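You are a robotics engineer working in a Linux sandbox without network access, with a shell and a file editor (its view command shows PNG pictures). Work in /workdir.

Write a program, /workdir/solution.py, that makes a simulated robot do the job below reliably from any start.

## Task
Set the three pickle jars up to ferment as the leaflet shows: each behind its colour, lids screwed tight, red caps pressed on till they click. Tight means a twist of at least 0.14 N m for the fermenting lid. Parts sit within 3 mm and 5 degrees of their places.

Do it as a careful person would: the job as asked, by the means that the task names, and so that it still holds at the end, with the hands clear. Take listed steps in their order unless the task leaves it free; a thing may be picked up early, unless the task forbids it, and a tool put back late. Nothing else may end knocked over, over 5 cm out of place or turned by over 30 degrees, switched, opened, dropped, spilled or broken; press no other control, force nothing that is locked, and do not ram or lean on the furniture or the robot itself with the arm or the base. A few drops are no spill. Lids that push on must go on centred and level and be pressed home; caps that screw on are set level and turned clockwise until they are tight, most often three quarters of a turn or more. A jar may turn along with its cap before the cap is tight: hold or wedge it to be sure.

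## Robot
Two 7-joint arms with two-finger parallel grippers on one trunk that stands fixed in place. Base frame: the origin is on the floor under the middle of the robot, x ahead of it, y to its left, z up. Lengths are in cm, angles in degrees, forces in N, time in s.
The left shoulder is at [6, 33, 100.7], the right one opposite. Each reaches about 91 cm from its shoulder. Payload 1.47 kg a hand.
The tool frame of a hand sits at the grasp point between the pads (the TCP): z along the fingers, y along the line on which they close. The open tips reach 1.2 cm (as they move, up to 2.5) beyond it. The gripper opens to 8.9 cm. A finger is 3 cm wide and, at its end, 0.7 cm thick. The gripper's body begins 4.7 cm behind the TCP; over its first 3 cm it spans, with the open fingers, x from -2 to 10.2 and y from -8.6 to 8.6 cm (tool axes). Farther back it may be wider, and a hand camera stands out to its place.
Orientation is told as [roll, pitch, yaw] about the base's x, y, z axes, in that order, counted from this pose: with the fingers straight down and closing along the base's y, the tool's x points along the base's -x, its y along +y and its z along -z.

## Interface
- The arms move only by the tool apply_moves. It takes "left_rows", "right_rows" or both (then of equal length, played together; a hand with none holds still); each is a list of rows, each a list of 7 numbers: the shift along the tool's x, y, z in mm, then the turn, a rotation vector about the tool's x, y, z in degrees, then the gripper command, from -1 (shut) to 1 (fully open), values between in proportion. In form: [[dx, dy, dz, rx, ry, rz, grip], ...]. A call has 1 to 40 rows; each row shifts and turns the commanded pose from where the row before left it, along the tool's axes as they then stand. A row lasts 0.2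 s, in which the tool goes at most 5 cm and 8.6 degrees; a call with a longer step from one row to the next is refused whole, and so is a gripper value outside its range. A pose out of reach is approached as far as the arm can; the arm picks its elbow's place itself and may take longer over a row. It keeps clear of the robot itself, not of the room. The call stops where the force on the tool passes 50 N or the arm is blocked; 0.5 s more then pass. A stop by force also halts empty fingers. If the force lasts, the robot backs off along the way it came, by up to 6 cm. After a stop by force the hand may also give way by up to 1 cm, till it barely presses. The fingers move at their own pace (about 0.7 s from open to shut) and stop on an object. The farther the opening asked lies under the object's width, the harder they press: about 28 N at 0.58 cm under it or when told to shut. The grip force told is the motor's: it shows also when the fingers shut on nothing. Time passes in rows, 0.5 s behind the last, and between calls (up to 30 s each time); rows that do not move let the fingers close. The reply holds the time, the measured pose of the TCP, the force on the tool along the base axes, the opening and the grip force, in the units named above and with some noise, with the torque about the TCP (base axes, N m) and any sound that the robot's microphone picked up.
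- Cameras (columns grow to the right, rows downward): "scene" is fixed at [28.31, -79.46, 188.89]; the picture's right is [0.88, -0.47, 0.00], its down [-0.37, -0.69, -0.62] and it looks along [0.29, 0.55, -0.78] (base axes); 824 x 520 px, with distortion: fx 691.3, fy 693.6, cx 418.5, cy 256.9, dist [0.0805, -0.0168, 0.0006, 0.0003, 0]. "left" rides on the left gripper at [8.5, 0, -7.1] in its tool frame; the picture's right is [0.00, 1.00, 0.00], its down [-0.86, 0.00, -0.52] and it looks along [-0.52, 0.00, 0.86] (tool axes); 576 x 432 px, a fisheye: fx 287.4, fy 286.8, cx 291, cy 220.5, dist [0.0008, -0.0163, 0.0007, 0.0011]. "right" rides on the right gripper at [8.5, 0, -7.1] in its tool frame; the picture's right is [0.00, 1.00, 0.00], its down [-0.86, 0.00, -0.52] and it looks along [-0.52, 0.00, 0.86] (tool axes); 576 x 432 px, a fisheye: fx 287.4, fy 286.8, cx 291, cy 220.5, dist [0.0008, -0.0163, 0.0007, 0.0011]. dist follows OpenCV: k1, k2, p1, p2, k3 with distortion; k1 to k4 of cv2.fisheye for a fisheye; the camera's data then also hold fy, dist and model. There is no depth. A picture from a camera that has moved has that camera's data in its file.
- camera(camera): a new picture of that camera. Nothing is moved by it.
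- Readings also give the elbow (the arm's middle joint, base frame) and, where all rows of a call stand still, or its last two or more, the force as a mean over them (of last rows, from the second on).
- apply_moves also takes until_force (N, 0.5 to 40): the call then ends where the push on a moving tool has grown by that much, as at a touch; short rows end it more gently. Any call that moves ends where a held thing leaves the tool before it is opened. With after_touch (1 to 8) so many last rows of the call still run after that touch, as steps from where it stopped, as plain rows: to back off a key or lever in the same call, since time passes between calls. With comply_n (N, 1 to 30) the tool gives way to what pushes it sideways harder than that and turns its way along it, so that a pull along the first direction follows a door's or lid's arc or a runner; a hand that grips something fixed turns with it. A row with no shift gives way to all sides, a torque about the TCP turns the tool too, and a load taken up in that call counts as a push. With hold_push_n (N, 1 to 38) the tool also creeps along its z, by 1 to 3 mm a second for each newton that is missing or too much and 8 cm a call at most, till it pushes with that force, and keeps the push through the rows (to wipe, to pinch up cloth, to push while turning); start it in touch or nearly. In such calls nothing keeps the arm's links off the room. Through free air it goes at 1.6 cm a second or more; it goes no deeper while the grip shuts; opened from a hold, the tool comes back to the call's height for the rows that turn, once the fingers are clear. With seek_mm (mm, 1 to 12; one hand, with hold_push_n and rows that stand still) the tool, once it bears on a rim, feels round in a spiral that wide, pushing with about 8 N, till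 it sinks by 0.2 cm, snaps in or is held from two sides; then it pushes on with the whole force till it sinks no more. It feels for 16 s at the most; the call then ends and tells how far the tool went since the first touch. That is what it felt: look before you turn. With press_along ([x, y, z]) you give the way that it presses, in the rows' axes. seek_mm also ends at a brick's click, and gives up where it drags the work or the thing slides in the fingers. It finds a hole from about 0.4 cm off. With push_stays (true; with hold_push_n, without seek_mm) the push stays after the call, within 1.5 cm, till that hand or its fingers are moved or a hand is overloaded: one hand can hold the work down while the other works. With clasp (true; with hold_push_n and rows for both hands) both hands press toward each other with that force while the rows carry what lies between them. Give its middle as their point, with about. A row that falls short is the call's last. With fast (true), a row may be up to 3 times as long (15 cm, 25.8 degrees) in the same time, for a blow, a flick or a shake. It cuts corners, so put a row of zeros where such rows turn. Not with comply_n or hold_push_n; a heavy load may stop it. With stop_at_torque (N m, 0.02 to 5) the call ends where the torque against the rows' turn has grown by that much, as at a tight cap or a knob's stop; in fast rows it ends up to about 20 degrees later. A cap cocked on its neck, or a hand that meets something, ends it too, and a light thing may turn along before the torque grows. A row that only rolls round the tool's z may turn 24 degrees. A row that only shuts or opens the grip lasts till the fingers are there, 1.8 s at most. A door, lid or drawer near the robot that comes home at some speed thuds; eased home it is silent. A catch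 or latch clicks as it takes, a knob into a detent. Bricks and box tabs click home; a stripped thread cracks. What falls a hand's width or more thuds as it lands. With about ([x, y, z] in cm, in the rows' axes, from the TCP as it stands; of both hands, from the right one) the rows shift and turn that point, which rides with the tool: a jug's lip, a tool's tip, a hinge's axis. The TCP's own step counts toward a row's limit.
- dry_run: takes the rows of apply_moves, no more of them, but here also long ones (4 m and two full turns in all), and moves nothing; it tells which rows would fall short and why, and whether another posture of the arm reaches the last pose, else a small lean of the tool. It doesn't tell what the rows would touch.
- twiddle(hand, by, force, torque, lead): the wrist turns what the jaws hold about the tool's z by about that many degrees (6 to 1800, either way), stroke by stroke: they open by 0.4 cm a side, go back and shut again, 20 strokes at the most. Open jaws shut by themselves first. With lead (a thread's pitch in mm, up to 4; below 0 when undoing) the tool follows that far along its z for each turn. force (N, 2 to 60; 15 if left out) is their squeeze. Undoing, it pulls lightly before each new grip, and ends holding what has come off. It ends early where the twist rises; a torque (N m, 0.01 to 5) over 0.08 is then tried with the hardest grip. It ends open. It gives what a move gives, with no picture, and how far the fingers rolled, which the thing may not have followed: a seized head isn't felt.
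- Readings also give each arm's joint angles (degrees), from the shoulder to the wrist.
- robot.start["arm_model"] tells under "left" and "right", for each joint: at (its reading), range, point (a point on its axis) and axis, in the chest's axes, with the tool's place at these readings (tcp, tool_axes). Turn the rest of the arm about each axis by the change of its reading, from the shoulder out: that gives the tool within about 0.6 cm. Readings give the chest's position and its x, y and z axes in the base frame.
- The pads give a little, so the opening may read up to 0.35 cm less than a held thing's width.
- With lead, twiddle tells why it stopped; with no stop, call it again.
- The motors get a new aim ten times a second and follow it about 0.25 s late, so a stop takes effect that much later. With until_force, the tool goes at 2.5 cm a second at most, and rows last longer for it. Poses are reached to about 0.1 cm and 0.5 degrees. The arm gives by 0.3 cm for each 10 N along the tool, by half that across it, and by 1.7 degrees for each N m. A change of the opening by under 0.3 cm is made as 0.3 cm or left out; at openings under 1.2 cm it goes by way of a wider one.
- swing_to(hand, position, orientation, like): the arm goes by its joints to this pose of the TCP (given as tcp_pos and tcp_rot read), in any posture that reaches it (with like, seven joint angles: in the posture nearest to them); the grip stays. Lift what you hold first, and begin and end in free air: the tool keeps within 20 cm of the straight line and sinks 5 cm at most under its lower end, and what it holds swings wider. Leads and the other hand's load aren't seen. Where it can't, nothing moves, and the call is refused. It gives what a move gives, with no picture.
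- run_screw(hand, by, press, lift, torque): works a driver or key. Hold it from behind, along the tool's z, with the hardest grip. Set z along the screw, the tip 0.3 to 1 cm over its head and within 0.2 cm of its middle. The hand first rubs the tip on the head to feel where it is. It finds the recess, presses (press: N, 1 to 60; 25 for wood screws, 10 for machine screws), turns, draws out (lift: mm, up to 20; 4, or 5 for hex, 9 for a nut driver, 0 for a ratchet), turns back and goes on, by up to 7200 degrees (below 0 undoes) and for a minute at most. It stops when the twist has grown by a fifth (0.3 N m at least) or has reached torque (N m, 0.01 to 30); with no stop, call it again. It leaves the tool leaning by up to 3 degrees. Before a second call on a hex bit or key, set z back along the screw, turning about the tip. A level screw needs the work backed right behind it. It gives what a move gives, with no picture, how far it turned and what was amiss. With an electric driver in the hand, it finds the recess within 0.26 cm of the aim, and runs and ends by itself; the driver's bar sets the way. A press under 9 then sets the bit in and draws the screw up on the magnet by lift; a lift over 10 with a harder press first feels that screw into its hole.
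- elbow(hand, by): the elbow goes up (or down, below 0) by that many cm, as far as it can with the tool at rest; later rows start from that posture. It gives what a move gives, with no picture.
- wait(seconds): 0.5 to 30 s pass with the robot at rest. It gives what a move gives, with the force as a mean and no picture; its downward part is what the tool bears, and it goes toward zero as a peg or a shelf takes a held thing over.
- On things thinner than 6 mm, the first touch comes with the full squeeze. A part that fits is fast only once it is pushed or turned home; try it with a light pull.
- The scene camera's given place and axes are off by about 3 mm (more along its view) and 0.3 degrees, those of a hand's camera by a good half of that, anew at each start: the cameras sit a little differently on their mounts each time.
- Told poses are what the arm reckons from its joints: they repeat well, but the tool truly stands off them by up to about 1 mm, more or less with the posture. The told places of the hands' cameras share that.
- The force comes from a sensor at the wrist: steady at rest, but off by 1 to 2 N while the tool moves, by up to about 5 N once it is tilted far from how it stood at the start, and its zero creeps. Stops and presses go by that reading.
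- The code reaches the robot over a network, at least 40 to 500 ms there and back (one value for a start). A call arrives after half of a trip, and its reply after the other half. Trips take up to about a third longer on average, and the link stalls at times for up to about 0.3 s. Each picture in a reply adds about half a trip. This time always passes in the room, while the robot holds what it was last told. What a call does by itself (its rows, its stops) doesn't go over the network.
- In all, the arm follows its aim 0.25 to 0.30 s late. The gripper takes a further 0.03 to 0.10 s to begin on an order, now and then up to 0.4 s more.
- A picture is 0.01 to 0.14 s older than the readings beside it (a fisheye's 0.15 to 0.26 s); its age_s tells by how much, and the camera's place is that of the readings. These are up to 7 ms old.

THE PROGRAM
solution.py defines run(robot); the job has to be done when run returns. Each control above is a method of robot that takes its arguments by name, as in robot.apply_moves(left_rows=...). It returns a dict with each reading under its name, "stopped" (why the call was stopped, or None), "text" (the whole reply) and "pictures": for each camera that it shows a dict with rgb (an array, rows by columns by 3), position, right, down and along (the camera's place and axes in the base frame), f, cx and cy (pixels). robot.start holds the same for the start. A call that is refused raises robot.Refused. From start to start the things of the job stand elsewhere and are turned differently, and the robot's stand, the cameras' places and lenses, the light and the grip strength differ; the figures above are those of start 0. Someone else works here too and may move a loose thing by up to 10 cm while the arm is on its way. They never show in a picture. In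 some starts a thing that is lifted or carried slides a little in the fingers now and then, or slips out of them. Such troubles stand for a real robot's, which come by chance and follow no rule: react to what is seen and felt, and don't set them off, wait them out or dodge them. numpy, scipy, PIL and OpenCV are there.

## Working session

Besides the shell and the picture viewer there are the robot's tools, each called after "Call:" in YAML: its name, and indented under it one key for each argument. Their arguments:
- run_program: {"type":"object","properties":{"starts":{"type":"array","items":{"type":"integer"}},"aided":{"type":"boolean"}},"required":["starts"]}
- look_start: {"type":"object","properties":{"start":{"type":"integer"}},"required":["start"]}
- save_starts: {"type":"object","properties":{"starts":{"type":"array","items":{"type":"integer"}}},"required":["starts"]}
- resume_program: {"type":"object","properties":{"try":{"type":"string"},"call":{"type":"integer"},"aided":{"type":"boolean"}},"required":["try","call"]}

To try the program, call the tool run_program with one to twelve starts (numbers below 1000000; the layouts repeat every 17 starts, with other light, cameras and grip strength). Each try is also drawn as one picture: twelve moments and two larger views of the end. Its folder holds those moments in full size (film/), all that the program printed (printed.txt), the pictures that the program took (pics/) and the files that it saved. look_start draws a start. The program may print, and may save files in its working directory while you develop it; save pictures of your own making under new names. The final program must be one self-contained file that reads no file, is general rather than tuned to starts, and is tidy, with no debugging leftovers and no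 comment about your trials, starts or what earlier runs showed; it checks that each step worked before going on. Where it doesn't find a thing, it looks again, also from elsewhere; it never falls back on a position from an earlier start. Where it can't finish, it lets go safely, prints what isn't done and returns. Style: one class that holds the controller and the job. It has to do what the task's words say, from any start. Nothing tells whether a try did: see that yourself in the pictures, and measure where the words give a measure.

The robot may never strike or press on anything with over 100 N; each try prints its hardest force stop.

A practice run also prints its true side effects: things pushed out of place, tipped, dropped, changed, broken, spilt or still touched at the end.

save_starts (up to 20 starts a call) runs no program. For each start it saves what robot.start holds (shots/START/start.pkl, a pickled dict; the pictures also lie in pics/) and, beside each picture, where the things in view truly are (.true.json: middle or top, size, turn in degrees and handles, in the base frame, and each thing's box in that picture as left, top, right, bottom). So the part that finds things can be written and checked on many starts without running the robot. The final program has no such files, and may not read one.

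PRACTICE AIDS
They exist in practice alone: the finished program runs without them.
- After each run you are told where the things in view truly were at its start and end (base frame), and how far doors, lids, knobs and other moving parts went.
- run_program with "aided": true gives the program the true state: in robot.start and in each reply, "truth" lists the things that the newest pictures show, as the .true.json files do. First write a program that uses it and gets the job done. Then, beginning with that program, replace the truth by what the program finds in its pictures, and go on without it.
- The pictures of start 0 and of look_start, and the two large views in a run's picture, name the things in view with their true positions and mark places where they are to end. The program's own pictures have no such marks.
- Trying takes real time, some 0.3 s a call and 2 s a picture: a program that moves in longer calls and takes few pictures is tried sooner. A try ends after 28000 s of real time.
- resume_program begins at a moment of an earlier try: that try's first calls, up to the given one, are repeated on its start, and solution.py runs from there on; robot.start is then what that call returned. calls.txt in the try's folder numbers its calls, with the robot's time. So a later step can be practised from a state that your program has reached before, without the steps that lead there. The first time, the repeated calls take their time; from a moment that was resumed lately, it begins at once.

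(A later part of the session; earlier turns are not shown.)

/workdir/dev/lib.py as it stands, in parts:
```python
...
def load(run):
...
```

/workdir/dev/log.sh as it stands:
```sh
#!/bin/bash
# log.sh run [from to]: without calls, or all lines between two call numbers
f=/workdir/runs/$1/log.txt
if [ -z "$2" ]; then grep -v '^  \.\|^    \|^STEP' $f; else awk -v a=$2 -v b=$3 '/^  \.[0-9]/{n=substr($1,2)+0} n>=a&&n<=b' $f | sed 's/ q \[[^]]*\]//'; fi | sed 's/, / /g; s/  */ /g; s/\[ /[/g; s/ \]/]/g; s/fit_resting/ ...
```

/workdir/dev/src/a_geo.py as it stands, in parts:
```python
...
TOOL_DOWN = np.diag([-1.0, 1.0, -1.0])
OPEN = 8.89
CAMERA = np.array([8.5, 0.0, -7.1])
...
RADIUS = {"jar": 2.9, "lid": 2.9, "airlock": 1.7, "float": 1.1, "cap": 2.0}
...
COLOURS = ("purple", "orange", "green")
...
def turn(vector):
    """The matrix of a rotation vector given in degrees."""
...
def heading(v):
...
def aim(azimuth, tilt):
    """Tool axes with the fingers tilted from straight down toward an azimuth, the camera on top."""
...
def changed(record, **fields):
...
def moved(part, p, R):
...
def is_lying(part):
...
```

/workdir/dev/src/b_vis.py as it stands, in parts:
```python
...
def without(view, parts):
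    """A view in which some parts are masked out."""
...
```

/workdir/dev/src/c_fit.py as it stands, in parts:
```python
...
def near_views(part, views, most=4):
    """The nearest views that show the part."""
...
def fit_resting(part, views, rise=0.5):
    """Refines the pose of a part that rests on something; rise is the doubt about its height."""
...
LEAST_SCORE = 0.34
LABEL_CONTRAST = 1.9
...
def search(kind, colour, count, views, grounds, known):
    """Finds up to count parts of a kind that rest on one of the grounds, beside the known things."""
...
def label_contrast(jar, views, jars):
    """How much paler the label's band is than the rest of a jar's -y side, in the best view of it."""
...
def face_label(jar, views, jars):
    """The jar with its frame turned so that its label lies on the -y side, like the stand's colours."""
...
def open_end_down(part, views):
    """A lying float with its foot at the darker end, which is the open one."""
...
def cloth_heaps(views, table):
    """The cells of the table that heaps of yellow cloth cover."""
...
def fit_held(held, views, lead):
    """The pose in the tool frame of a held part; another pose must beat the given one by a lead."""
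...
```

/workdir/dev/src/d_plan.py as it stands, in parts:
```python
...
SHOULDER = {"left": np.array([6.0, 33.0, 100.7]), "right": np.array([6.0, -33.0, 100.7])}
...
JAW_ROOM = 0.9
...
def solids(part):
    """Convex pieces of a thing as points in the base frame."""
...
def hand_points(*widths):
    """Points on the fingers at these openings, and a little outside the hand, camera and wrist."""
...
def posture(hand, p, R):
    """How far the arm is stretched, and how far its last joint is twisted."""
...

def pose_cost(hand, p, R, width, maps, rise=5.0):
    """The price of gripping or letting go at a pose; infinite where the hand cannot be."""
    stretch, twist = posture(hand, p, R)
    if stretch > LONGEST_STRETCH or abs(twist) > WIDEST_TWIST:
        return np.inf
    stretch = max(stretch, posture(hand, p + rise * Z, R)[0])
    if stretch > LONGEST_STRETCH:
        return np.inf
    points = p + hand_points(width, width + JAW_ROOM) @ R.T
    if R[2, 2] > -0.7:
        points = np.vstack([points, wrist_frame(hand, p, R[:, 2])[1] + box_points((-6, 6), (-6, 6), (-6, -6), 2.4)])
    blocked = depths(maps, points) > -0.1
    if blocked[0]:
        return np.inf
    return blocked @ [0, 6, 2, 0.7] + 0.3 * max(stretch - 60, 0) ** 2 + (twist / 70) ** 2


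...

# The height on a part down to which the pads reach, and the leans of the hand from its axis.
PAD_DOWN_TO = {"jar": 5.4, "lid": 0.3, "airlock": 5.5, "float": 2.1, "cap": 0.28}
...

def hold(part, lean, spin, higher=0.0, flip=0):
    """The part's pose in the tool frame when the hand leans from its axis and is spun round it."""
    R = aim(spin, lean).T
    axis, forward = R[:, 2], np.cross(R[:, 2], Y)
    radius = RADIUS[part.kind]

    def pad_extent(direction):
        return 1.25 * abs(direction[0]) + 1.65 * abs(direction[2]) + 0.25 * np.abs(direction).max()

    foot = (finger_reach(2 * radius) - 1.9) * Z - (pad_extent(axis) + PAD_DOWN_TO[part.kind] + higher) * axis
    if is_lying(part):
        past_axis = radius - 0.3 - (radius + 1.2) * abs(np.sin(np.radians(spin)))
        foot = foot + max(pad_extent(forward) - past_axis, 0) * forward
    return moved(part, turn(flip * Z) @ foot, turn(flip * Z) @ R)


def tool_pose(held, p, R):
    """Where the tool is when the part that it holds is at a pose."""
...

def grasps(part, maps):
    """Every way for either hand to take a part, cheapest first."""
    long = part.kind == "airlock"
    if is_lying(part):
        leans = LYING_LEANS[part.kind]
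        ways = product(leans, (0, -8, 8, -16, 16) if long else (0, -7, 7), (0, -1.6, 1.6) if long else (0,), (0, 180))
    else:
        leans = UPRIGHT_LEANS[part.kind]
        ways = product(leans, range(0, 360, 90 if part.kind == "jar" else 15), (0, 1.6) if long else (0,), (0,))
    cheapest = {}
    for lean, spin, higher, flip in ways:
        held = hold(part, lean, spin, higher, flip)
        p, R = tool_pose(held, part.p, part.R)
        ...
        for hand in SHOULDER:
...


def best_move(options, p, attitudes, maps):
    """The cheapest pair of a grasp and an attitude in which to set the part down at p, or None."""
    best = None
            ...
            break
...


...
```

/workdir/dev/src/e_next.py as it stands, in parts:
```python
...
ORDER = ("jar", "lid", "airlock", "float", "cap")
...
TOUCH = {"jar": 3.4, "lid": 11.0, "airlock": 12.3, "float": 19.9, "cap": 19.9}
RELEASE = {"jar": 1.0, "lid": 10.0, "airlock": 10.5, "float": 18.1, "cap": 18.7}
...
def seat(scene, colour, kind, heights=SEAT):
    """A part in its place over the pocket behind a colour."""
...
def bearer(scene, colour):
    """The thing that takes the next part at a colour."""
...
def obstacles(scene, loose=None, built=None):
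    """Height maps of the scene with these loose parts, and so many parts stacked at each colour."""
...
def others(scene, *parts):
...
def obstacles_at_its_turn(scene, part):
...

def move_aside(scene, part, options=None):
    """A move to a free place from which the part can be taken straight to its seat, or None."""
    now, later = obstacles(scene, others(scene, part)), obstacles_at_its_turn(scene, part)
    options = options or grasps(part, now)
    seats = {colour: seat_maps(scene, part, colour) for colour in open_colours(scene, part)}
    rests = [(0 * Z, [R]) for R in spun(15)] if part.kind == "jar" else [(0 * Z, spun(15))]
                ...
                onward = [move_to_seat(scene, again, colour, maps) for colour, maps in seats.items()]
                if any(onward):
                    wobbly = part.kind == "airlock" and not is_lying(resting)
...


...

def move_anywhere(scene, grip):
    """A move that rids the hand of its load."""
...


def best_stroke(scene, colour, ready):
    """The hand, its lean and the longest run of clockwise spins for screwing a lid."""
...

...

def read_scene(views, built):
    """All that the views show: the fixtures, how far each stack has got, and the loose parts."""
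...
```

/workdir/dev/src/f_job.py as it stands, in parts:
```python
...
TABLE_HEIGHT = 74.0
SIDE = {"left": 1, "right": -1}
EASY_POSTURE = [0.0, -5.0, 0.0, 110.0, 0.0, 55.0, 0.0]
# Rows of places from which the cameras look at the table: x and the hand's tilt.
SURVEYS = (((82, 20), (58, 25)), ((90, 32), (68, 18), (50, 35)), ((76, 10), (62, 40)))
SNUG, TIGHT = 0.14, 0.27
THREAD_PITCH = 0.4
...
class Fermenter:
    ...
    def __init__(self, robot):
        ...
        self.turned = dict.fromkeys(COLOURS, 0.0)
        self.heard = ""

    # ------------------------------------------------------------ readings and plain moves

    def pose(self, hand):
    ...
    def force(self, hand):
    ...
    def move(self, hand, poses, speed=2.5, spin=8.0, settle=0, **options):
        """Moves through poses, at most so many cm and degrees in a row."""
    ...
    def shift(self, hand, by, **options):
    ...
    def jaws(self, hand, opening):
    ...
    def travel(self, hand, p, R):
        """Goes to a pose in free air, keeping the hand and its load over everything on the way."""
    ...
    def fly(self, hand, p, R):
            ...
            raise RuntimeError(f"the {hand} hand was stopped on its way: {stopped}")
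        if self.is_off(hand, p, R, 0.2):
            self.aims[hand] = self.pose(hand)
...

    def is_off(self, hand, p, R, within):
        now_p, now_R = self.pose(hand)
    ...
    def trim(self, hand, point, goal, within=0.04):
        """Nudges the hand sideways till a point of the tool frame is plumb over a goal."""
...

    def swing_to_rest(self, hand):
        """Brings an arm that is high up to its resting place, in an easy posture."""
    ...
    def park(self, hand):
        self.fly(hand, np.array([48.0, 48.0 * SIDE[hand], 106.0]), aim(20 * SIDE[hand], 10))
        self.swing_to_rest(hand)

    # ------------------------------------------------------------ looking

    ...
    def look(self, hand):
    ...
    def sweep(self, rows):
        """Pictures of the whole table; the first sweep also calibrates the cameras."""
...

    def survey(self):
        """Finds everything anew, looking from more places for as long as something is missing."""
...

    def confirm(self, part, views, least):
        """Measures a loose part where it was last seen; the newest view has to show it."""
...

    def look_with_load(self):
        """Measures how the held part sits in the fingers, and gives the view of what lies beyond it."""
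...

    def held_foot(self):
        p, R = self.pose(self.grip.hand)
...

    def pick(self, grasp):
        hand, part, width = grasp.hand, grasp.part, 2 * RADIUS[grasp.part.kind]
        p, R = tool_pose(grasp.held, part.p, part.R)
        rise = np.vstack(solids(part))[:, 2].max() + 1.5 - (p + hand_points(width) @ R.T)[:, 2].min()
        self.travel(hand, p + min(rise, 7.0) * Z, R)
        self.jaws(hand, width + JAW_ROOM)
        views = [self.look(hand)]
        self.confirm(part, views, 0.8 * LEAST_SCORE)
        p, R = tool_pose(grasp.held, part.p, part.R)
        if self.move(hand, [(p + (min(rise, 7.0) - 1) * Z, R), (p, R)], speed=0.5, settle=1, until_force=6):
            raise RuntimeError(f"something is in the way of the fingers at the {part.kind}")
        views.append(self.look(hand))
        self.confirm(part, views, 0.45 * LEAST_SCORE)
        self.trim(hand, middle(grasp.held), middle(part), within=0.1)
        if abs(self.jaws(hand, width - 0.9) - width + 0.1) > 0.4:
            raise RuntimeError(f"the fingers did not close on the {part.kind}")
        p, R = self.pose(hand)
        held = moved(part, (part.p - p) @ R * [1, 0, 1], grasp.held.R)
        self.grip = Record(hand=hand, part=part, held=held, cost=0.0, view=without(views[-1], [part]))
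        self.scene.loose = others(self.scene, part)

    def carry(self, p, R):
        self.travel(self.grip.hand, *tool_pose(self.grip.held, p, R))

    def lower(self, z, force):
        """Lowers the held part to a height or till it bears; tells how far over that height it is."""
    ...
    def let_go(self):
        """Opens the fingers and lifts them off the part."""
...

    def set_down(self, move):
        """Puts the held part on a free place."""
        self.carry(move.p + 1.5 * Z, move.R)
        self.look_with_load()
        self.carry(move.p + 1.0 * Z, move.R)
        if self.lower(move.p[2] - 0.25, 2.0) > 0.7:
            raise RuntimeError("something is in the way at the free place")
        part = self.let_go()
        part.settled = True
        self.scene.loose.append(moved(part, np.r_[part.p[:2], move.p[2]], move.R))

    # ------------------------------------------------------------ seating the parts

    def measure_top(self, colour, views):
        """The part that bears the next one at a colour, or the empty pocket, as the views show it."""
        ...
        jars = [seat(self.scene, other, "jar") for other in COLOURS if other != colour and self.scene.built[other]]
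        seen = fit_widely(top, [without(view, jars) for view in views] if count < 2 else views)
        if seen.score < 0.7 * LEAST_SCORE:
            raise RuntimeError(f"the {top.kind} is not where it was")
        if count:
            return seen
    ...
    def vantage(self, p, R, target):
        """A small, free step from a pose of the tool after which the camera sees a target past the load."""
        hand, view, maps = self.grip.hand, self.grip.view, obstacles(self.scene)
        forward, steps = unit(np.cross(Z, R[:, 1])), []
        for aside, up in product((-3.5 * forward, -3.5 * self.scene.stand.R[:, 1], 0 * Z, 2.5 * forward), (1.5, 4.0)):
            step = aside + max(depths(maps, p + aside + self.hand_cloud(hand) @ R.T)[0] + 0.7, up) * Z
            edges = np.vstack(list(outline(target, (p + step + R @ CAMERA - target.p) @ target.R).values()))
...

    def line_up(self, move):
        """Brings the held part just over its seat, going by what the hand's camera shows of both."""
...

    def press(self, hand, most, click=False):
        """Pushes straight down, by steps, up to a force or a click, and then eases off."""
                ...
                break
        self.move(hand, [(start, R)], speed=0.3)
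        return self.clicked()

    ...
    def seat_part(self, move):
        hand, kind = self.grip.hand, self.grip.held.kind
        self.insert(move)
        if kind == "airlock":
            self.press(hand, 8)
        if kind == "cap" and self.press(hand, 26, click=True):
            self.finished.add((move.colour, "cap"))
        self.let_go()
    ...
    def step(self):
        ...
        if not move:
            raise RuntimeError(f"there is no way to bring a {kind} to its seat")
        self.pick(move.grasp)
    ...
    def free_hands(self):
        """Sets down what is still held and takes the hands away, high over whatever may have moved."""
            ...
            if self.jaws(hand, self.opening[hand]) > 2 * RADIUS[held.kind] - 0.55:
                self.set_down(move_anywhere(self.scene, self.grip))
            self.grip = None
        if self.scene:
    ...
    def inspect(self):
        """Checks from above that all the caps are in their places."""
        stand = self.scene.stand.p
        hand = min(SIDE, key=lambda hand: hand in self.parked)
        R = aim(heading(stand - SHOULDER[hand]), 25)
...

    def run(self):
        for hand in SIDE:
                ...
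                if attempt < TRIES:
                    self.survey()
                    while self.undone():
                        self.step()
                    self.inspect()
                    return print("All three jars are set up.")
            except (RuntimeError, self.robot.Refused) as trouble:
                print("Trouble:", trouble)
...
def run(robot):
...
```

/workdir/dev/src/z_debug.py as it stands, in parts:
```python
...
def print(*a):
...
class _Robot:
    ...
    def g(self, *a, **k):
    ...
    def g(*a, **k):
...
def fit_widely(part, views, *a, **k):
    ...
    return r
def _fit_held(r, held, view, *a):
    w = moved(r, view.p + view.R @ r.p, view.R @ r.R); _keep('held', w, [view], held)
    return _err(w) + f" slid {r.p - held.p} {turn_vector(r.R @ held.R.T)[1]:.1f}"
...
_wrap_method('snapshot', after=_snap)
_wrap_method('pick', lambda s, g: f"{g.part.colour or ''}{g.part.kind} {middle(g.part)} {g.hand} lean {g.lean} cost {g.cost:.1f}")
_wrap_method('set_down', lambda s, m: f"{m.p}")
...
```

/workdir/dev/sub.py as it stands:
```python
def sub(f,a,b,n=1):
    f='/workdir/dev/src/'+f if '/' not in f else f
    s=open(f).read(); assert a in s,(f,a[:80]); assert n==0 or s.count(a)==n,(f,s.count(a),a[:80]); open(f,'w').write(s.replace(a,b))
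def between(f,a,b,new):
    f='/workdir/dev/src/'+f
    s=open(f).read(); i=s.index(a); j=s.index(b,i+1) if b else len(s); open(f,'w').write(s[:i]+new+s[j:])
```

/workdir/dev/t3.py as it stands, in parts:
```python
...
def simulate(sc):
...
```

View /workdir/runs/014_start1/film/11_1101s.png

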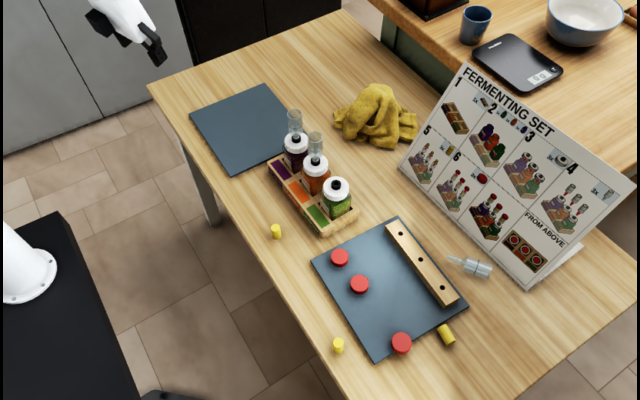

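```bash
cd /workdir && export OMP_NUM_THREADS=1 OPENBLAS_NUM_THREADS=1; python3 dev/floats.py 014 | cut -c1-260; W=200 dev/log.sh 014_start5 485 510
```

```text
014_start0 348:H(0,0)t0 357:(-1,0)t0 476:(0,0)t0
014_start0 369:H(1,0)t0 374:(1,1)t0 476:(0,1)t0
014_start0 388:H(0,0)t0 397:(-1,0)t0 421:(-2,0)t0
014_start11 341:H(1,0)t0 350:(0,0)t0 433:(-1,0)t0
014_start11 363:H(-1,0)t0 372:(-1,0)t0
014_start11 382:H(1,0)t0 388:(0,-1)t0 411:(-1,0)t0 461:(-1,-1)t0
014_start14 325:H(0,0)t0 330:(0,1)t0 467:H(0,0)t0 467:(0,1)t0 476:(1,1)t0 478:H(0,0)t1 478:(1,1)t0 489:(0,1)t0 491:H(0,0)t2 491:(0,1)t0 497:H(0,0)t0 497:(0,1)t0
014_start14 340:H(-2,1)t0 348:(0,2)t0 476:(0,1)t0
014_start15 430:H(0,0)t0 435:(0,-2)t0 495:(-1,-2)t0
014_start15 445:H(0,0)t0 454:(0,0)t0 495:(2,2)t0
014_start15 464:H(0,-1)t0 469:(0,2)t0 521:(-2,2)t0
014_start2 362:H(0,1)t0 371:(0,0)t0 436:(-1,0)t0
014_start2 384:H(1,3)t6 393:(-3,1)t3 484:(-3,0)t3
014_start2 408:H(0,0)t0 413:(-1,2)t0 462:(0,2)t0
014_start3 334:H(0,1)t0 343:(0,0)t0
014_start3 357:H(0,0)t0 362:(0,0)t0 408:(0,1)t0
014_start3 373:H(0,0)t0 382:(1,-2)t0 469:(0,-1)t0
014_start5 369:H(-1,0)t0 374:(-1,-1)t0 477:(-2,-1)t0
014_start5 389:H(-1,1)t0 398:(0,0)t0 449:(1,0)t0
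014_start5 412:H(-1,0)t0 421:(-2,1)t1 449:(-3,1)t2
014_start6 343:H(0,1)t0 348:(0,2)t0
014_start6 358:H(0,0)t0 364:(0,1)t0
014_start6 377:H(-1,0)t0 386:(-1,-1)t0 409:(-1,0)t0 436:(-1,-1)t0
014_start7 465:H(0,0)t0 474:(0,0)t0
014_start7 488:H(1,0)t0 493:(1,0)t0 546:(1,1)t0
014_start7 506:H(-2,0)t0 514:(0,-1)t0 575:(2,-1)t0
014_start8 347:H(1,0)t0 355:(1,-1)t0
014_start8 369:H(0,-1)t0 375:(0,0)t0
014_start8 388:H(0,1)t0 396:(0,3)t3 454:(-1,1)t0 479:(0,1)t0
014_start9 342:H(0,0)t0 347:(0,0)t0
 .485 t1020 ap r1 [62.93 -25.58 78.12] [.1 32.1 -179.8] F [.7 -.4 -.9] T [.03 .04 .03] w 4.0 
LINE_UP orange
 .486 t1027 ap r31 [69.69 4.83 101.9] [.0 31.9 -150.0] F [.5 -.4 -1.1] T [.08 .02 .03] w 4.0 
 fh #487 cap [69.91 4.98 99.58] sc .67 tilt .1 ERR [.11 -.02 -.02] tyaw -57.0 slid [-. -.02 .04] .0
 fw #487 airlock [73.33 6.69 89.09] sc .48 ERR [.13 -.01 -.11] tyaw -1.0 moved [.37 -.05 .]
 .488 t1030 ap r9 [73.1 6.5 97.98] [.0 31.9 -150.0] F [.6 -.4 -1.1] T [.06 .04 .03] w 4.0 
 fh #489 cap [73.26 6.62 95.65] sc .71 tilt .1 ERR [.06 -.08 .05] tyaw -57.0 slid [-.06 -. -.03] -.0
 fw #489 airlock [73.25 6.68 89.08] sc .50 ERR [.05 -.02 -.12] tyaw -1.0 moved [.28 -.06 -.01]
 .490 t1032 ap r3 [73.07 6.52 97.34] [.0 31.9 -149.9] F [.6 -.2 -.7] T [.03 .06 .02] w 4.0 
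 .491 t1034 ap r2 [73.08 6.53 97.36] [.0 31.9 -150.0] F [.6 -.2 -.9] T [.04 .05 .03] w 4.0 
 .492 t1036 ap r10 until=3.0 [73.08 6.53 95.92] [.1 31.9 -149.9] F [.3 -.3 .4] T [.0 .02 .02] w 4.0 in row 9 (right hand): the force on the tool changed by as much as was asked; the commanded 
 lower .55 foot [73.25 6.65 92.84]
PRESS ('right' 26)
 .493 t1038 ap r2 [72.98 6.56 95.96] [.1 31.9 -149.9] F [.4 -.1 -.5] T [.0 .01 .01] w 4.0 
 .494 t1039 ap r5 [73.06 6.56 95.93] [.1 32.1 -149.9] F [.0 -.5 3.2] T [-.04 .04 -.01] w 4.0 
 .495 t1041 ap r5 [73.03 6.53 95.92] [.1 32.4 -149.9] F [.4 -.4 6.6] T [-.02 .03 .0] w 4.0 
 .496 t1043 ap r5 [73.06 6.59 95.91] [.2 32.7 -149.9] F [-.5 -1.5 10.1] T [-.06 .02 .0] w 4.0 
 .497 t1045 ap r5 [73.05 6.55 95.9] [.1 33.0 -149.9] F [-.4 -1.0 13.0] T [-.03 .06 .01] w 4.0 
 .498 t1046 ap r5 [73.01 6.53 95.88] [.1 33.4 -149.9] F [.5 -.4 16.5] T [.0 .01 .0] w 4.0 
 .499 t1048 ap r5 [73.04 6.53 95.73] [.1 33.6 -150.0] F [-.4 -1.0 18.3] T [-.01 .01 -.02] w 4.0 
 .500 t1050 ap r5 [73.02 6.51 95.56] [.0 33.8 -150.0] F [.2 -.6 19.7] T [.02 .0 -.03] w 4.0 {'heard': 'snap'}
 .501 t1053 ap r10 [72.94 6.51 95.93] [.1 32.0 -149.9] F [1.4 .4 -1.8] T [.0 -.07 -.01] w 4.0 
 .502 t1054 ap r1 [72.94 6.53 95.98] [.1 32.0 -149.9] F [.6 .4 -1.4] T [-.01 .01 -.01] w 4.92 
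 .503 t1056 ap r4 [72.9 6.48 98.45] [.1 32.0 -149.9] F [.5 -.1 -.7] T [.03 .04 .02] w 4.92 
 fw #504 cap [73.18 6.62 93.34] sc .80 ERR [.08 -.08 -.16] tyaw -56.0 moved [.21 -.12 .]
 .505 t1059 ap r10 [67.68 4.21 103.86] [-.1 25.2 -148.8] F [.1 -.3 -.8] T [.06 .0 .01] w 4.92 
 .506 t1060 ap r1 [67.69 4.2 103.85] [-.1 25.2 -148.8] F [-.1 -.2 -.9] T [.04 -.03 -.01] w 8.88 
 fw #507 cap [73.04 14.91 93.34] sc .82 ERR [.14 .01 -.16] tyaw -43.0 moved [.36 -.02 -.]
 fw #507 cap [73.28 6.67 93.34] sc .84 ERR [.18 -.03 -.16] tyaw -56.0 moved [.32 -.07 -.]
 fw #507 cap [73.53 -1.61 93.34] sc .83 ERR [.13 -.11 -.16] tyaw -27.0 moved [.27 -.15 -.]
 .508 t1068 ap r29 [47.85 -47.99 105.83] [.1 10.3 160.0] F [.0 .0 -1.0] T [-.02 .0 -.01] w 8.88 
 .509 t1069 ap r2 [48.08 -48.08 106.05] [-.4 9.7 159.9] F [-.1 .2 -1.0] T [-.04 .0 -.02] w 8.88 
 .510 t1070 sw r0 [47.99 -48.06 106.04] [.1 9.7 160.0] F [-.2 .2 -.5] T [-.04 -.01 -.01] w 8.88 
PRINT All three jars are set up.
END cpu 35.386052449
```

```bash
cd /workdir && export OMP_NUM_THREADS=1 OPENBLAS_NUM_THREADS=1; python3 - <<'E'
import sys; sys.path.insert(0,'dev')
from sub import *
# ---- planner
sub('d_plan.py','def pose_cost(hand, p, R, width, maps, rise=5.0):','def pose_cost(hand, p, R, width, maps, rise=5.0, room=JAW_ROOM):')
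sub('d_plan.py','hand_points(width, width + JAW_ROOM)','hand_points(width, width + room)')
between('d_plan.py','# The height on a part down','def hold','''# The height on a part down to which the pads reach, and the leans of the hand from its axis, best first.
PAD_DOWN_TO = {"jar": 5.4, "lid": 0.3, "airlock": 5.5, "float": 2.1, "cap": 0.28}
UPRIGHT_LEANS = {"jar": (0, 8, 16, 24, 32, 42), "lid": (0, 8, 16, 24, 32, 40), "cap": (0, 8, 16, 24, 32, 40),
                 "airlock": (8, 68, 16, 0, 76, 28, 58, 42), "float": (12, 0, 24, 34, 44)}
LYING_LEANS = {"airlock": (72, 82, 62, 92, 102, 114, 126, 136), "float": (90, 82, 98, 74, 106, 116, 126)}


''')
between('d_plan.py','def grasps(','def best_move','''def grasp_pose(grasp):
    p, R = tool_pose(grasp.held, grasp.part.p, grasp.part.R)
    return p, turn(grasp.skew * Z) @ R


def grasps(part, maps, skew=0):
    """Every way for either hand to take a part, cheapest first; fingers set askew turn it as they shut."""
    long, room = part.kind == "airlock", JAW_ROOM + 0.11 * abs(skew)
    if is_lying(part):
        leans = LYING_LEANS[part.kind]
        ways = product(leans, (0, -8, 8, -16, 16) if long else (0, -7, 7), (0, -1.6, 1.6) if long else (0,), (0, 180))
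    else:
        leans = UPRIGHT_LEANS[part.kind]
        ways = product(leans, range(0, 360, 90 if part.kind == "jar" else 15), (0, 1.6) if long else (0,), (0,))
    cheapest = {}
    for lean, spin, higher, flip in ways:
        grasp = Record(part=part, lean=lean, held=hold(part, lean, spin, higher, flip), skew=skew, room=room)
        p, R = grasp_pose(grasp)
        awkward = 0.2 * leans.index(lean) ** 2 + 12 * abs(R[2, 1]) + 0.5 * abs(higher) + flip / 180
        for hand in SHOULDER:
            cost = awkward + pose_cost(hand, p, R, 2 * RADIUS[part.kind], maps, room=room)
            key = hand, lean, flip, spin * (part.kind == "jar")
            if cost < (cheapest[key].cost if key in cheapest else np.inf):
                cheapest[key] = changed(grasp, hand=hand, cost=cost)
    return sorted(cheapest.values(), key=lambda grasp: grasp.cost)


''')
sub('e_next.py','''    """A move to a free place from which the part can be taken straight to its seat, or None."""
    now, later = obstacles(scene, others(scene, part)), obstacles_at_its_turn(scene, part)
    options = options or grasps(part, now)
''','''    """A move to a free place, best one from which the part can be taken straight to its seat, or None."""
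    now, later = obstacles(scene, others(scene, part)), obstacles_at_its_turn(scene, part)
    options = [grip] if grip else grasps(part, now)
    if not options and is_lying(part):
        options = grasps(part, now, 35) or grasps(part, now, -35)
''')
sub('e_next.py','def move_aside(scene, part, options=None):','def move_aside(scene, part, grip=None):')
sub('e_next.py','                if any(onward):','                if grip or any(onward):')
between('e_next.py','def move_anywhere','def best_stroke','')
between('e_next.py','def read_scene','','''def read_stack(scene, colour, views):
    """How many parts are stacked at a colour; it takes clearer signs to raise the count than to keep it."""
    for count in range(len(ORDER), 0, -1):
        top = seat(scene, colour, ORDER[count - 1])
        scores = [fit_resting(top, [view], rise=0.2).score for view in near_views(top, views, 5)]
        if max(scores, default=0) > (0.28 if count <= scene.built[colour] else 0.55):
            return count
    return 0


def read_scene(views, built):
    """All that the views show: the fixtures, how far each stack has got, and the loose parts."""
    stands = search("stand", None, 1, views, [TABLE_HEIGHT], [])
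    if not stands:
        return None
    table = stands[0].p[2]
    fixed = search("leaflet", None, 1, views, [table + 0.5], [])
    fixed += [moved(mat, np.r_[mat.p[:2], table], mat.R) for mat in search("mat", None, 2, views, [table], fixed)]
    fixed += search("rack", None, 1, views, [table + 1], fixed)
    scene = Record(table=table, floor=np.float32(table + 8 * cloth_heaps(views, table)), stand=stands[0],
                   fixed=fixed, loose=[], built=dict(built))
    for colour in COLOURS:
        scene.built[colour] = read_stack(scene, colour, views)
        jar = face_label(seat(scene, colour, "jar"), views, [seat(scene, other, "jar") for other in COLOURS])
        if scene.built[colour] == 1 and jar.sure and jar.R[:, 0] @ scene.stand.R[:, 0] < 0.5:
            scene.built[colour] = 0
            scene.loose.append(jar)
        elif scene.built[colour] == 0:
            scene.loose += search("jar", colour, 1, views, [table, table + 1], stands + fixed + scene.loose)
    scene.loose = [face_label(jar, views, scene.loose) for jar in scene.loose]
    for kind in ("lid", "cap", "float", "airlock"):
        count = sum(count <= ORDER.index(kind) for count in scene.built.values())
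        if count:
            rest = [without(view, scene.loose) for view in views] if kind == "airlock" else views
            found = search(kind, None, count, rest, [table, table + 1], stands + fixed + scene.loose)
            scene.loose += [open_end_down(part, views) if kind == "float" and is_lying(part) else part
                            for part in found]
    return scene
''')
# ---- controller
between('f_job.py','''        if self.is_off(hand, p, R, 0.2):''','    def is_off','''        if np.linalg.norm(self.force(hand)) > 10:
            self.shift(hand, 3 * Z)
            raise RuntimeError(f"the {hand} hand touched something on its way")
        if self.is_off(hand, p, R, 0.2):
            self.aims[hand] = self.pose(hand)
            if self.move(hand, [(p, R)], speed=1.0, settle=1) or self.is_off(hand, p, R, 0.5):
                raise RuntimeError(f"the {hand} hand fell short of its goal")

''')
between('f_job.py','    def swing_to_rest','    # ------------------------------------------------------------ looking','''    def park(self, hand, high_up=False):
        """Brings an arm to its resting place, and there into an easy posture."""
        p, R = np.array([48.0, 48.0 * SIDE[hand], 106.0]), aim(20 * SIDE[hand], 10)
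        if not high_up:
            self.fly(hand, p, R)
        angles = Rotation.from_matrix(R @ TOOL_DOWN).as_euler("xyz", degrees=True)
        self.reply = self.robot.swing_to(hand=hand, position=p.tolist(), orientation=angles.tolist(),
                                         like=[20.0 * SIDE[hand], -5.0, 0.0, 110.0, 0.0, 55.0, 0.0])
        self.aims[hand] = self.pose(hand)
        self.parked.add(hand)

''')
sub('f_job.py','EASY_POSTURE = [0.0, -5.0, 0.0, 110.0, 0.0, 55.0, 0.0]\n','')
sub('f_job.py','self.swing_to_rest(hand)','self.park(hand, high_up=True)')
sub('f_job.py','SNUG, TIGHT','''# Steps forward and aside at which a part is tried in its seat.
PECKS = ((0, 0), (0.25, 0), (-0.25, 0), (0, 0.22), (0, -0.22), (0.5, 0), (-0.5, 0))
SNUG, TIGHT''')
between('f_job.py','    def survey','    def confirm','''    def look_at_stand(self, before, over):
        """A view of the stand from a place so far before it and over it."""
        stand = self.scene.stand
        hand = min(SIDE, key=lambda hand: hand in self.parked)
        R = aim(heading(stand.p - SHOULDER[hand]), 25 + np.degrees(np.arctan2(before, over)))
        self.travel(hand, stand.p + stand.R @ [0, -before, over] - R @ CAMERA, R)
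        self.jaws(hand, OPEN)
        return self.look(hand)

    def survey(self, least):
        """Finds everything anew, by at least so many sweeps and by more while something is missing."""
        built = self.scene.built if self.scene else dict.fromkeys(COLOURS, 0)
        views = [self.look_at_stand(0, 40)] if self.scene else []
        for count, rows in enumerate(SURVEYS, 1):
            views += self.sweep(rows)
            scene = read_scene(views, built) if count >= least else None
            if scene:
                self.scene = scene
                found = len(scene.loose) + sum(scene.built.values())
                doubts = count == 1 and not all(getattr(part, "sure", True) for part in scene.loose)
                if found == len(ORDER) * len(COLOURS) and not doubts:
                    break
        if not scene:
            raise RuntimeError("the stand is not to be seen")

''')
between('f_job.py','    def look_with_load','    def held_foot','''    def look_with_load(self, views, lead=0.1):
        """Adds a view to some others, and measures in them how the held part sits in the fingers."""
        hand, held = self.grip.hand, self.grip.as_taken
        if self.reply[hand + "_width"] < 2 * RADIUS[held.kind] - 0.55:
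            raise RuntimeError(f"the {held.kind} has left the fingers")
        views.append(self.look(hand))
        self.grip.held = fit_held(held, views, lead)

    def past_load(self, view):
        held = self.grip.held
        return without(view, [moved(held, view.p + view.R @ held.p, view.R @ held.R)])

''')
between('f_job.py','    def pick','    def carry','''    def pick(self, grasp):
        hand, part, width = grasp.hand, grasp.part, 2 * RADIUS[grasp.part.kind]
        p, R = grasp_pose(grasp)
        rise = min(np.vstack(solids(part))[:, 2].max() + 1.5 - (p + hand_points(width) @ R.T)[:, 2].min(), 7.0)
        self.travel(hand, p + rise * Z, R)
        self.jaws(hand, width + grasp.room)
        views = [self.look(hand)]
        self.confirm(part, views, 0.8 * LEAST_SCORE)
        p, R = grasp_pose(grasp)
        if self.move(hand, [(p + (rise - 1) * Z, R), (p, R)], speed=0.5, settle=1, until_force=6):
            raise RuntimeError(f"something is in the way of the fingers at the {part.kind}")
        views.append(self.look(hand))
        self.confirm(part, views, 0.45 * LEAST_SCORE)
        self.trim(hand, 0 * Z, grasp_pose(grasp)[0], within=0.1)
        if abs(self.jaws(hand, width - 0.9) - width + 0.1) > 0.4:
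            self.jaws(hand, width + grasp.room)
            raise RuntimeError(f"the fingers did not close on the {part.kind}")
        p, R = self.pose(hand)
        held = moved(part, turn(grasp.skew * Z) @ (part.p - p) @ R * [1, 0, 1], grasp.held.R)
        self.grip = Record(hand=hand, part=part, held=held, as_taken=held, cost=0.0, view=views[-1])
        self.scene.loose = others(self.scene, part)

''')
between('f_job.py','    def set_down','    # ------------------------------------------------------------ seating','''    def set_down(self, move):
        """Puts the held part on a free place."""
        self.carry(move.p + 4 * Z, move.R)
        self.look_with_load([], lead=0.15)
        self.carry(move.p + 3.5 * Z, move.R)
        if all(self.lower(move.p[2] - 0.4, force) > 1.2 for force in (2.0, 3.5)):
            self.shift(self.grip.hand, 2 * Z)
            self.scene.fixed.append(moved(self.grip.part, move.p, move.R))
            raise RuntimeError("something is in the way at the free place")
        part = self.let_go()
        self.scene.loose.append(changed(part, p=np.r_[part.p[:2], move.p[2]], R=move.R, settled=True))

''')
sub('f_job.py','''        seen = fit_widely(top, [without(view, jars) for view in views] if count < 2 else views)
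        if seen.score < 0.7 * LEAST_SCORE:''','''        seen = fit_widely(top, [without(self.past_load(view), jars if count < 2 else []) for view in views])
        if seen.score < 0.6 * LEAST_SCORE:''')
sub('f_job.py','hand, view, maps = self.grip.hand, self.grip.view, obstacles(self.scene)','hand, view, maps = self.grip.hand, self.past_load(self.grip.view), obstacles(self.scene)')
sub('f_job.py','''        for aside, up in product((-3.5 * forward, -3.5 * self.scene.stand.R[:, 1], 0 * Z, 2.5 * forward), (1.5, 4.0)):
''','''        asides = -3.5 * forward, -3.5 * self.scene.stand.R[:, 1], 0 * Z, 2.5 * forward, 3 * R[:, 1], -3 * R[:, 1]
        for aside, up in product(asides, (1.5, 4.0)):
''')
between('f_job.py','    def line_up','    def press(','''    def line_up(self, move, lead):
        """The place just over its seat for the held part, going by what the hand's camera shows of both."""
        kind, views = self.grip.held.kind, []
        over = seat(self.scene, move.colour, kind, TOUCH).p + Z
        for offset in (self.vantage(*tool_pose(self.grip.held, over, move.R), bearer(self.scene, move.colour)), 0 * Z):
            self.carry(over + offset, move.R)
            self.look_with_load(views, lead)
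            below = self.measure_top(move.colour, views)
            over[:2] = below.p[:2]
            if kind == "jar":
                move.R = below.R
        return over - 0.3 * Z

    def insert(self, move):
        """Lowers the held part into its seat, trying a little to each side if it bears on a rim."""
        hand, kind = self.grip.hand, self.grip.held.kind
        beyond = 0.0 if kind == "float" else 0.4
        for lead, pecks in ((0.1, PECKS[:1]), (0.04, PECKS), (0.04, PECKS)):
            over = self.line_up(move, lead)
            goal, sideways = seat(self.scene, move.colour, kind, RELEASE).p[2], self.aims[hand][1][:, 1]
            for forward, aside in pecks:
                spot = over + forward * np.cross(Z, sideways) + aside * sideways
                self.move(hand, [tool_pose(self.grip.held, spot, move.R)], speed=0.3, settle=1)
                self.trim(hand, self.grip.held.p, spot)
                if any(self.lower(goal - beyond, force) < beyond + 0.6 for force in (3.0, 5.0)):
                    return
                self.shift(hand, (over[2] - self.held_foot()[2]) * Z, speed=0.5)
        raise RuntimeError(f"the {kind} does not go into its seat")

''')
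sub('f_job.py','''        self.move(hand, [(start, R)], speed=0.3)
''','''        self.move(hand, [(np.r_[start[:2], self.pose(hand)[0][2]], R)], speed=0.3, settle=1)
''')
sub('f_job.py','''        self.insert(move)
        if kind == "airlock":''','''        self.insert(move)
        self.finished.discard((move.colour, kind))
        if kind == "lid":
            self.turned[move.colour] = 0.0
        if kind == "airlock":''')
sub('f_job.py','''        self.let_go()
        self.scene.built[move.colour] += 1
''','''        self.heard = ""
        self.let_go()
        self.scene.built[move.colour] += 1
''')
sub('f_job.py','''        if seen.score < 0.7 * LEAST_SCORE:
            raise RuntimeError(f"the {kind} does not show in its seat")
''','''        if seen.score < 0.6 * LEAST_SCORE or "thud" in self.heard:
            raise RuntimeError(f"the {kind} does not show in its seat")
        if kind == "jar" and label_contrast(seen, [self.look_at_stand(14, 26)], []) < LABEL_CONTRAST:
            raise RuntimeError("the jar's label does not show in front")
''')
sub('f_job.py','there is no way to bring a {kind} to its seat','there is no way to bring the next {kind} to its seat')
sub('f_job.py','''                self.set_down(move_anywhere(self.scene, self.grip))
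''','''                move = move_aside(self.scene, self.grip.part, self.grip)
                self.set_down(move or self.grip.part)
''')
between('f_job.py','''        stand = self.scene.stand.p
        hand = min''','    def run(self)','''        view = self.look_at_stand(0, 40)
        if any(fit_widely(seat(self.scene, colour, "cap"), [view]).score < LEAST_SCORE for colour in COLOURS):
            raise RuntimeError("a cap is not in its place")

''')
sub('f_job.py','''                    self.survey()
''','''                    self.survey(1 if attempt < 2 else 2)
''')
sub('f_job.py','''                    self.inspect()
''','''                    self.inspect()
                    self.free_hands()
''')
sub('z_debug.py','''def _fit_held(r, held, view, *a):
''','''def _fit_held(r, held, views, *a):
    view = views[-1]
''')
sub('z_debug.py','''{g.hand} lean {g.lean} cost''','''{g.hand} lean {g.lean} {g.skew or ''} cost''')
E
python3 - <<'E'
import sys; sys.path.insert(0,'dev')
from t3 import *
print(simulate(pickle.load(open('runs/014_start1/scene498.pkl','rb'))))
E
ls dev/scene*; python3 dev/t3.py 0 1 2 3 4 5 6 7 8 9 10 11 12 13 14 15 16 | cut -c1-330
```

```text
 <airlock[ 87. -18.]L>[ 62. -16.]L r126:13/14> Ag:r72:1 Fo:l12:0 Fp:l12:0 Fg:r90:2 Co:l8:0 Cp:l8:1 Cg:r32:3 5s
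dev/scene12.pkl
dev/scene13.pkl
0 <float[80.  5.]S>[60.  8.]S l24:2/3> Jp:l8:1 Jo:l16:10 Jg:l24:11 Lp:l8:1 Lo:l16:1 Lg:l24:2 Ag:l68:0 Ao:r68:1 Ap:r68:1 Fo:r24:1 Fp:l24:1 Fg:r90:2 Cg:r16:1 Co:r24:2 Cp:l24:2 9s
1 Jg:l8:1 Jp:l0:0 Jo:l8:6 Lp:l0:1 Lo:l0:1 Lg:l8:1 Ao:l8:0 <airlock[ 87. -21.]L>[58.  8.]L r126:13/17> Ap:l82:1 <airlock[ 71. -14.]L>[58. 14.]L r62:15/17> Ag:l72:2 Fp:l12:0 Fo:l24:1 Fg:r90:2 Cp:l8:1 Co:l8:1 Cg:r32:3 15s
2 <airlock[86.  5.]S>[56. 16.]S l68:0/9> Jp:l8:1 Jo:l16:18 Jg:l16:2 Lp:l0:0 Lo:l8:0 Lg:l16:1 Ap:l8:0 Ag:l68:0 <airlock[ 72. -27.]L>[66. -8.]L r136:17/19> Ao:r82:1 Fp:l12:0 Fg:r34:2 Fo:l24:1 Cg:l16:1 Cp:l0:1 Co:l8:1 15s
3 Jp:l8:3 Jo:l8:4 Jg:l24:5 Lp:l0:1 Lo:l8:1 Lg:l16:1 Ap:l8:0 Ag:r68:1 Ao:r82:3 Fp:l12:0 Fg:r24:1 Fo:r24:2 Cp:l16:1 Cg:r16:1 Co:r24:4 7s
4 <airlock[79. -1.]S>[ 68. -22.]S l68:0/8> Jg:l32:9 Jp:l16:1 Jo:l24:7 Lp:l8:1 Lo:l16:1 Lg:l24:2 Ag:r8:0 Ao:l68:0 Ap:r68:1 Fg:r12:0 Fp:r24:1 Fo:r24:1 Cg:r8:1 Co:r16:1 Cp:r24:3 10s
5 Jp:l16:4 Jo:l8:18 <jar[73. 35.]S>[58. 18.]S l0:0/8> Jg:l32:8 Lp:l8:1 Lo:l16:1 Lg:l24:2 Ag:r68:0 Ap:r68:0 Ao:l68:0 Fp:l12:0 Fg:r24:1 Fo:l24:1 Cg:r24:2 Cp:l16:2 Co:r32:4 11s
6 Jg:l8:1 Jp:l8:0 Jo:l16:8 Lo:l0:1 Lg:l8:0 Lp:l0:1 Ag:l8:0 Ao:l8:0 <airlock[86. -8.]L>[ 70. -20.]L r136:14/21> Ap:r72:5 Fo:r34:3 Fg:r24:1 Fp:l24:1 Co:l8:1 Cp:l8:1 Cg:l16:2 12s
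7 Jo:l8:1 Jp:l0:11 Jg:l0:5 Lp:l0:0 Lo:l0:0 Lg:l8:0 Ap:l8:0 Ag:r82:7 Ao:r92:6 Fp:l12:0 Fg:r24:1 Fo:r34:2 Cp:l8:0 Co:l16:1 Cg:r16:2 9s
8 Jp:l8:1 Jo:l0:8 <jar[75. 43.]S>[58. 16.]S l8:0/3> Jg:l16:3 Lp:l0:0 Lo:l8:1 Lg:l16:1 Ao:l8:0 Ap:l8:0 <airlock[ 88. -24.]L>[58.  2.]L r126:13/15> Ag:r82:1 Fg:r24:1 Fp:l12:0 Fo:r44:3 Cp:l8:1 Co:l16:1 Cg:r24:6 12s
9 Jp:l16:2 Jg:l8:1 Jo:l0:4 Lp:l0:0 Lo:l8:0 Lg:l16:1 Ao:r68:0 Ap:r68:1 Ag:r68:0 Fp:l12:0 Fg:r24:1 <float[ 82. -28.]L>[56. -6.]L r116:5/7> Fo:r82:1 Cg:r16:1 Co:l16:2 Cp:l24:2 8s
10 Jp:l8:5 Jg:l24:3 Jo:l8:9 Lp:l8:1 Lo:l16:1 Lg:l24:2 Ao:r68:0 Ag:r68:4 Ap:r68:5 Fg:r12:0 Fp:l12:0 Fo:l24:1 Cp:l16:1 Cg:r16:2 Co:r24:2 9s
11 Jg:l8:1 Jo:l0:4 Jp:l0:2 Lp:l0:1 Lo:l8:0 Lg:l16:1 Ao:r68:0 Ag:r68:3 <airlock[ 85. -22.]L>[ 68. -28.]L r114:12/14> Ap:r82:1 Fg:r12:0 Fo:l12:0 Fp:l12:0 Cg:r16:1 Co:r24:4 Cp:l24:5 10s
12 <airlock[79.  0.]S>[58. 16.]S r68:0/8> Jo:l8:1 Jg:l24:5 Jp:l16:3 Lo:l8:1 Lp:l8:1 Lg:l16:1 Ao:r68:0 Ap:l8:0 STUCK airlock [] 7s
13 Jp:l8:1 Jo:l24:11 Jg:l16:10 Lg:l16:2 Lo:l16:2 Lp:l16:2 Ao:r68:0 Ag:r68:0 Ap:l68:0 Fg:r24:1 Fp:l24:1 Fo:r34:2 Cp:l16:1 Cg:r24:2 Co:l32:3 8smultiprocessing.pool.RemoteTraceback: 
"""
Traceback (most recent call last):
  File "/workdir/dev/t3.py", line 23, in one
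    def one(s): return f'{s}'+simulate(scene(s))
                                       ~~~~~^^^
  File "/workdir/dev/t3.py", line 19, in scene
    K=pickle.load(open(f'runs/009_start{s}/found.pkl','rb'));st=[k for k in K if k.kind=='stand'][0]
                  ~~~~^^^^^^^^^^^^^^^^^^^^^^^^^^^^^^^^^^^^^
FileNotFoundError: [Errno 2] No such file or directory: 'runs/009_start14/found.pkl'
"""

The above exception was the direct cause of the following exception:

Traceback (most recent call last):
  File "/workdir/dev/t3.py", line 25, in <module>
    for o in Pool(2).imap(one,sys.argv[1:] or range(12)): print(o)
             ~~~~~~~~~~~~^^^^^^^^^^^^^^^^^^^^^^^^^^^^^^^
FileNotFoundError: [Errno 2] No such file or directory: 'runs/009_start14/found.pkl'
```

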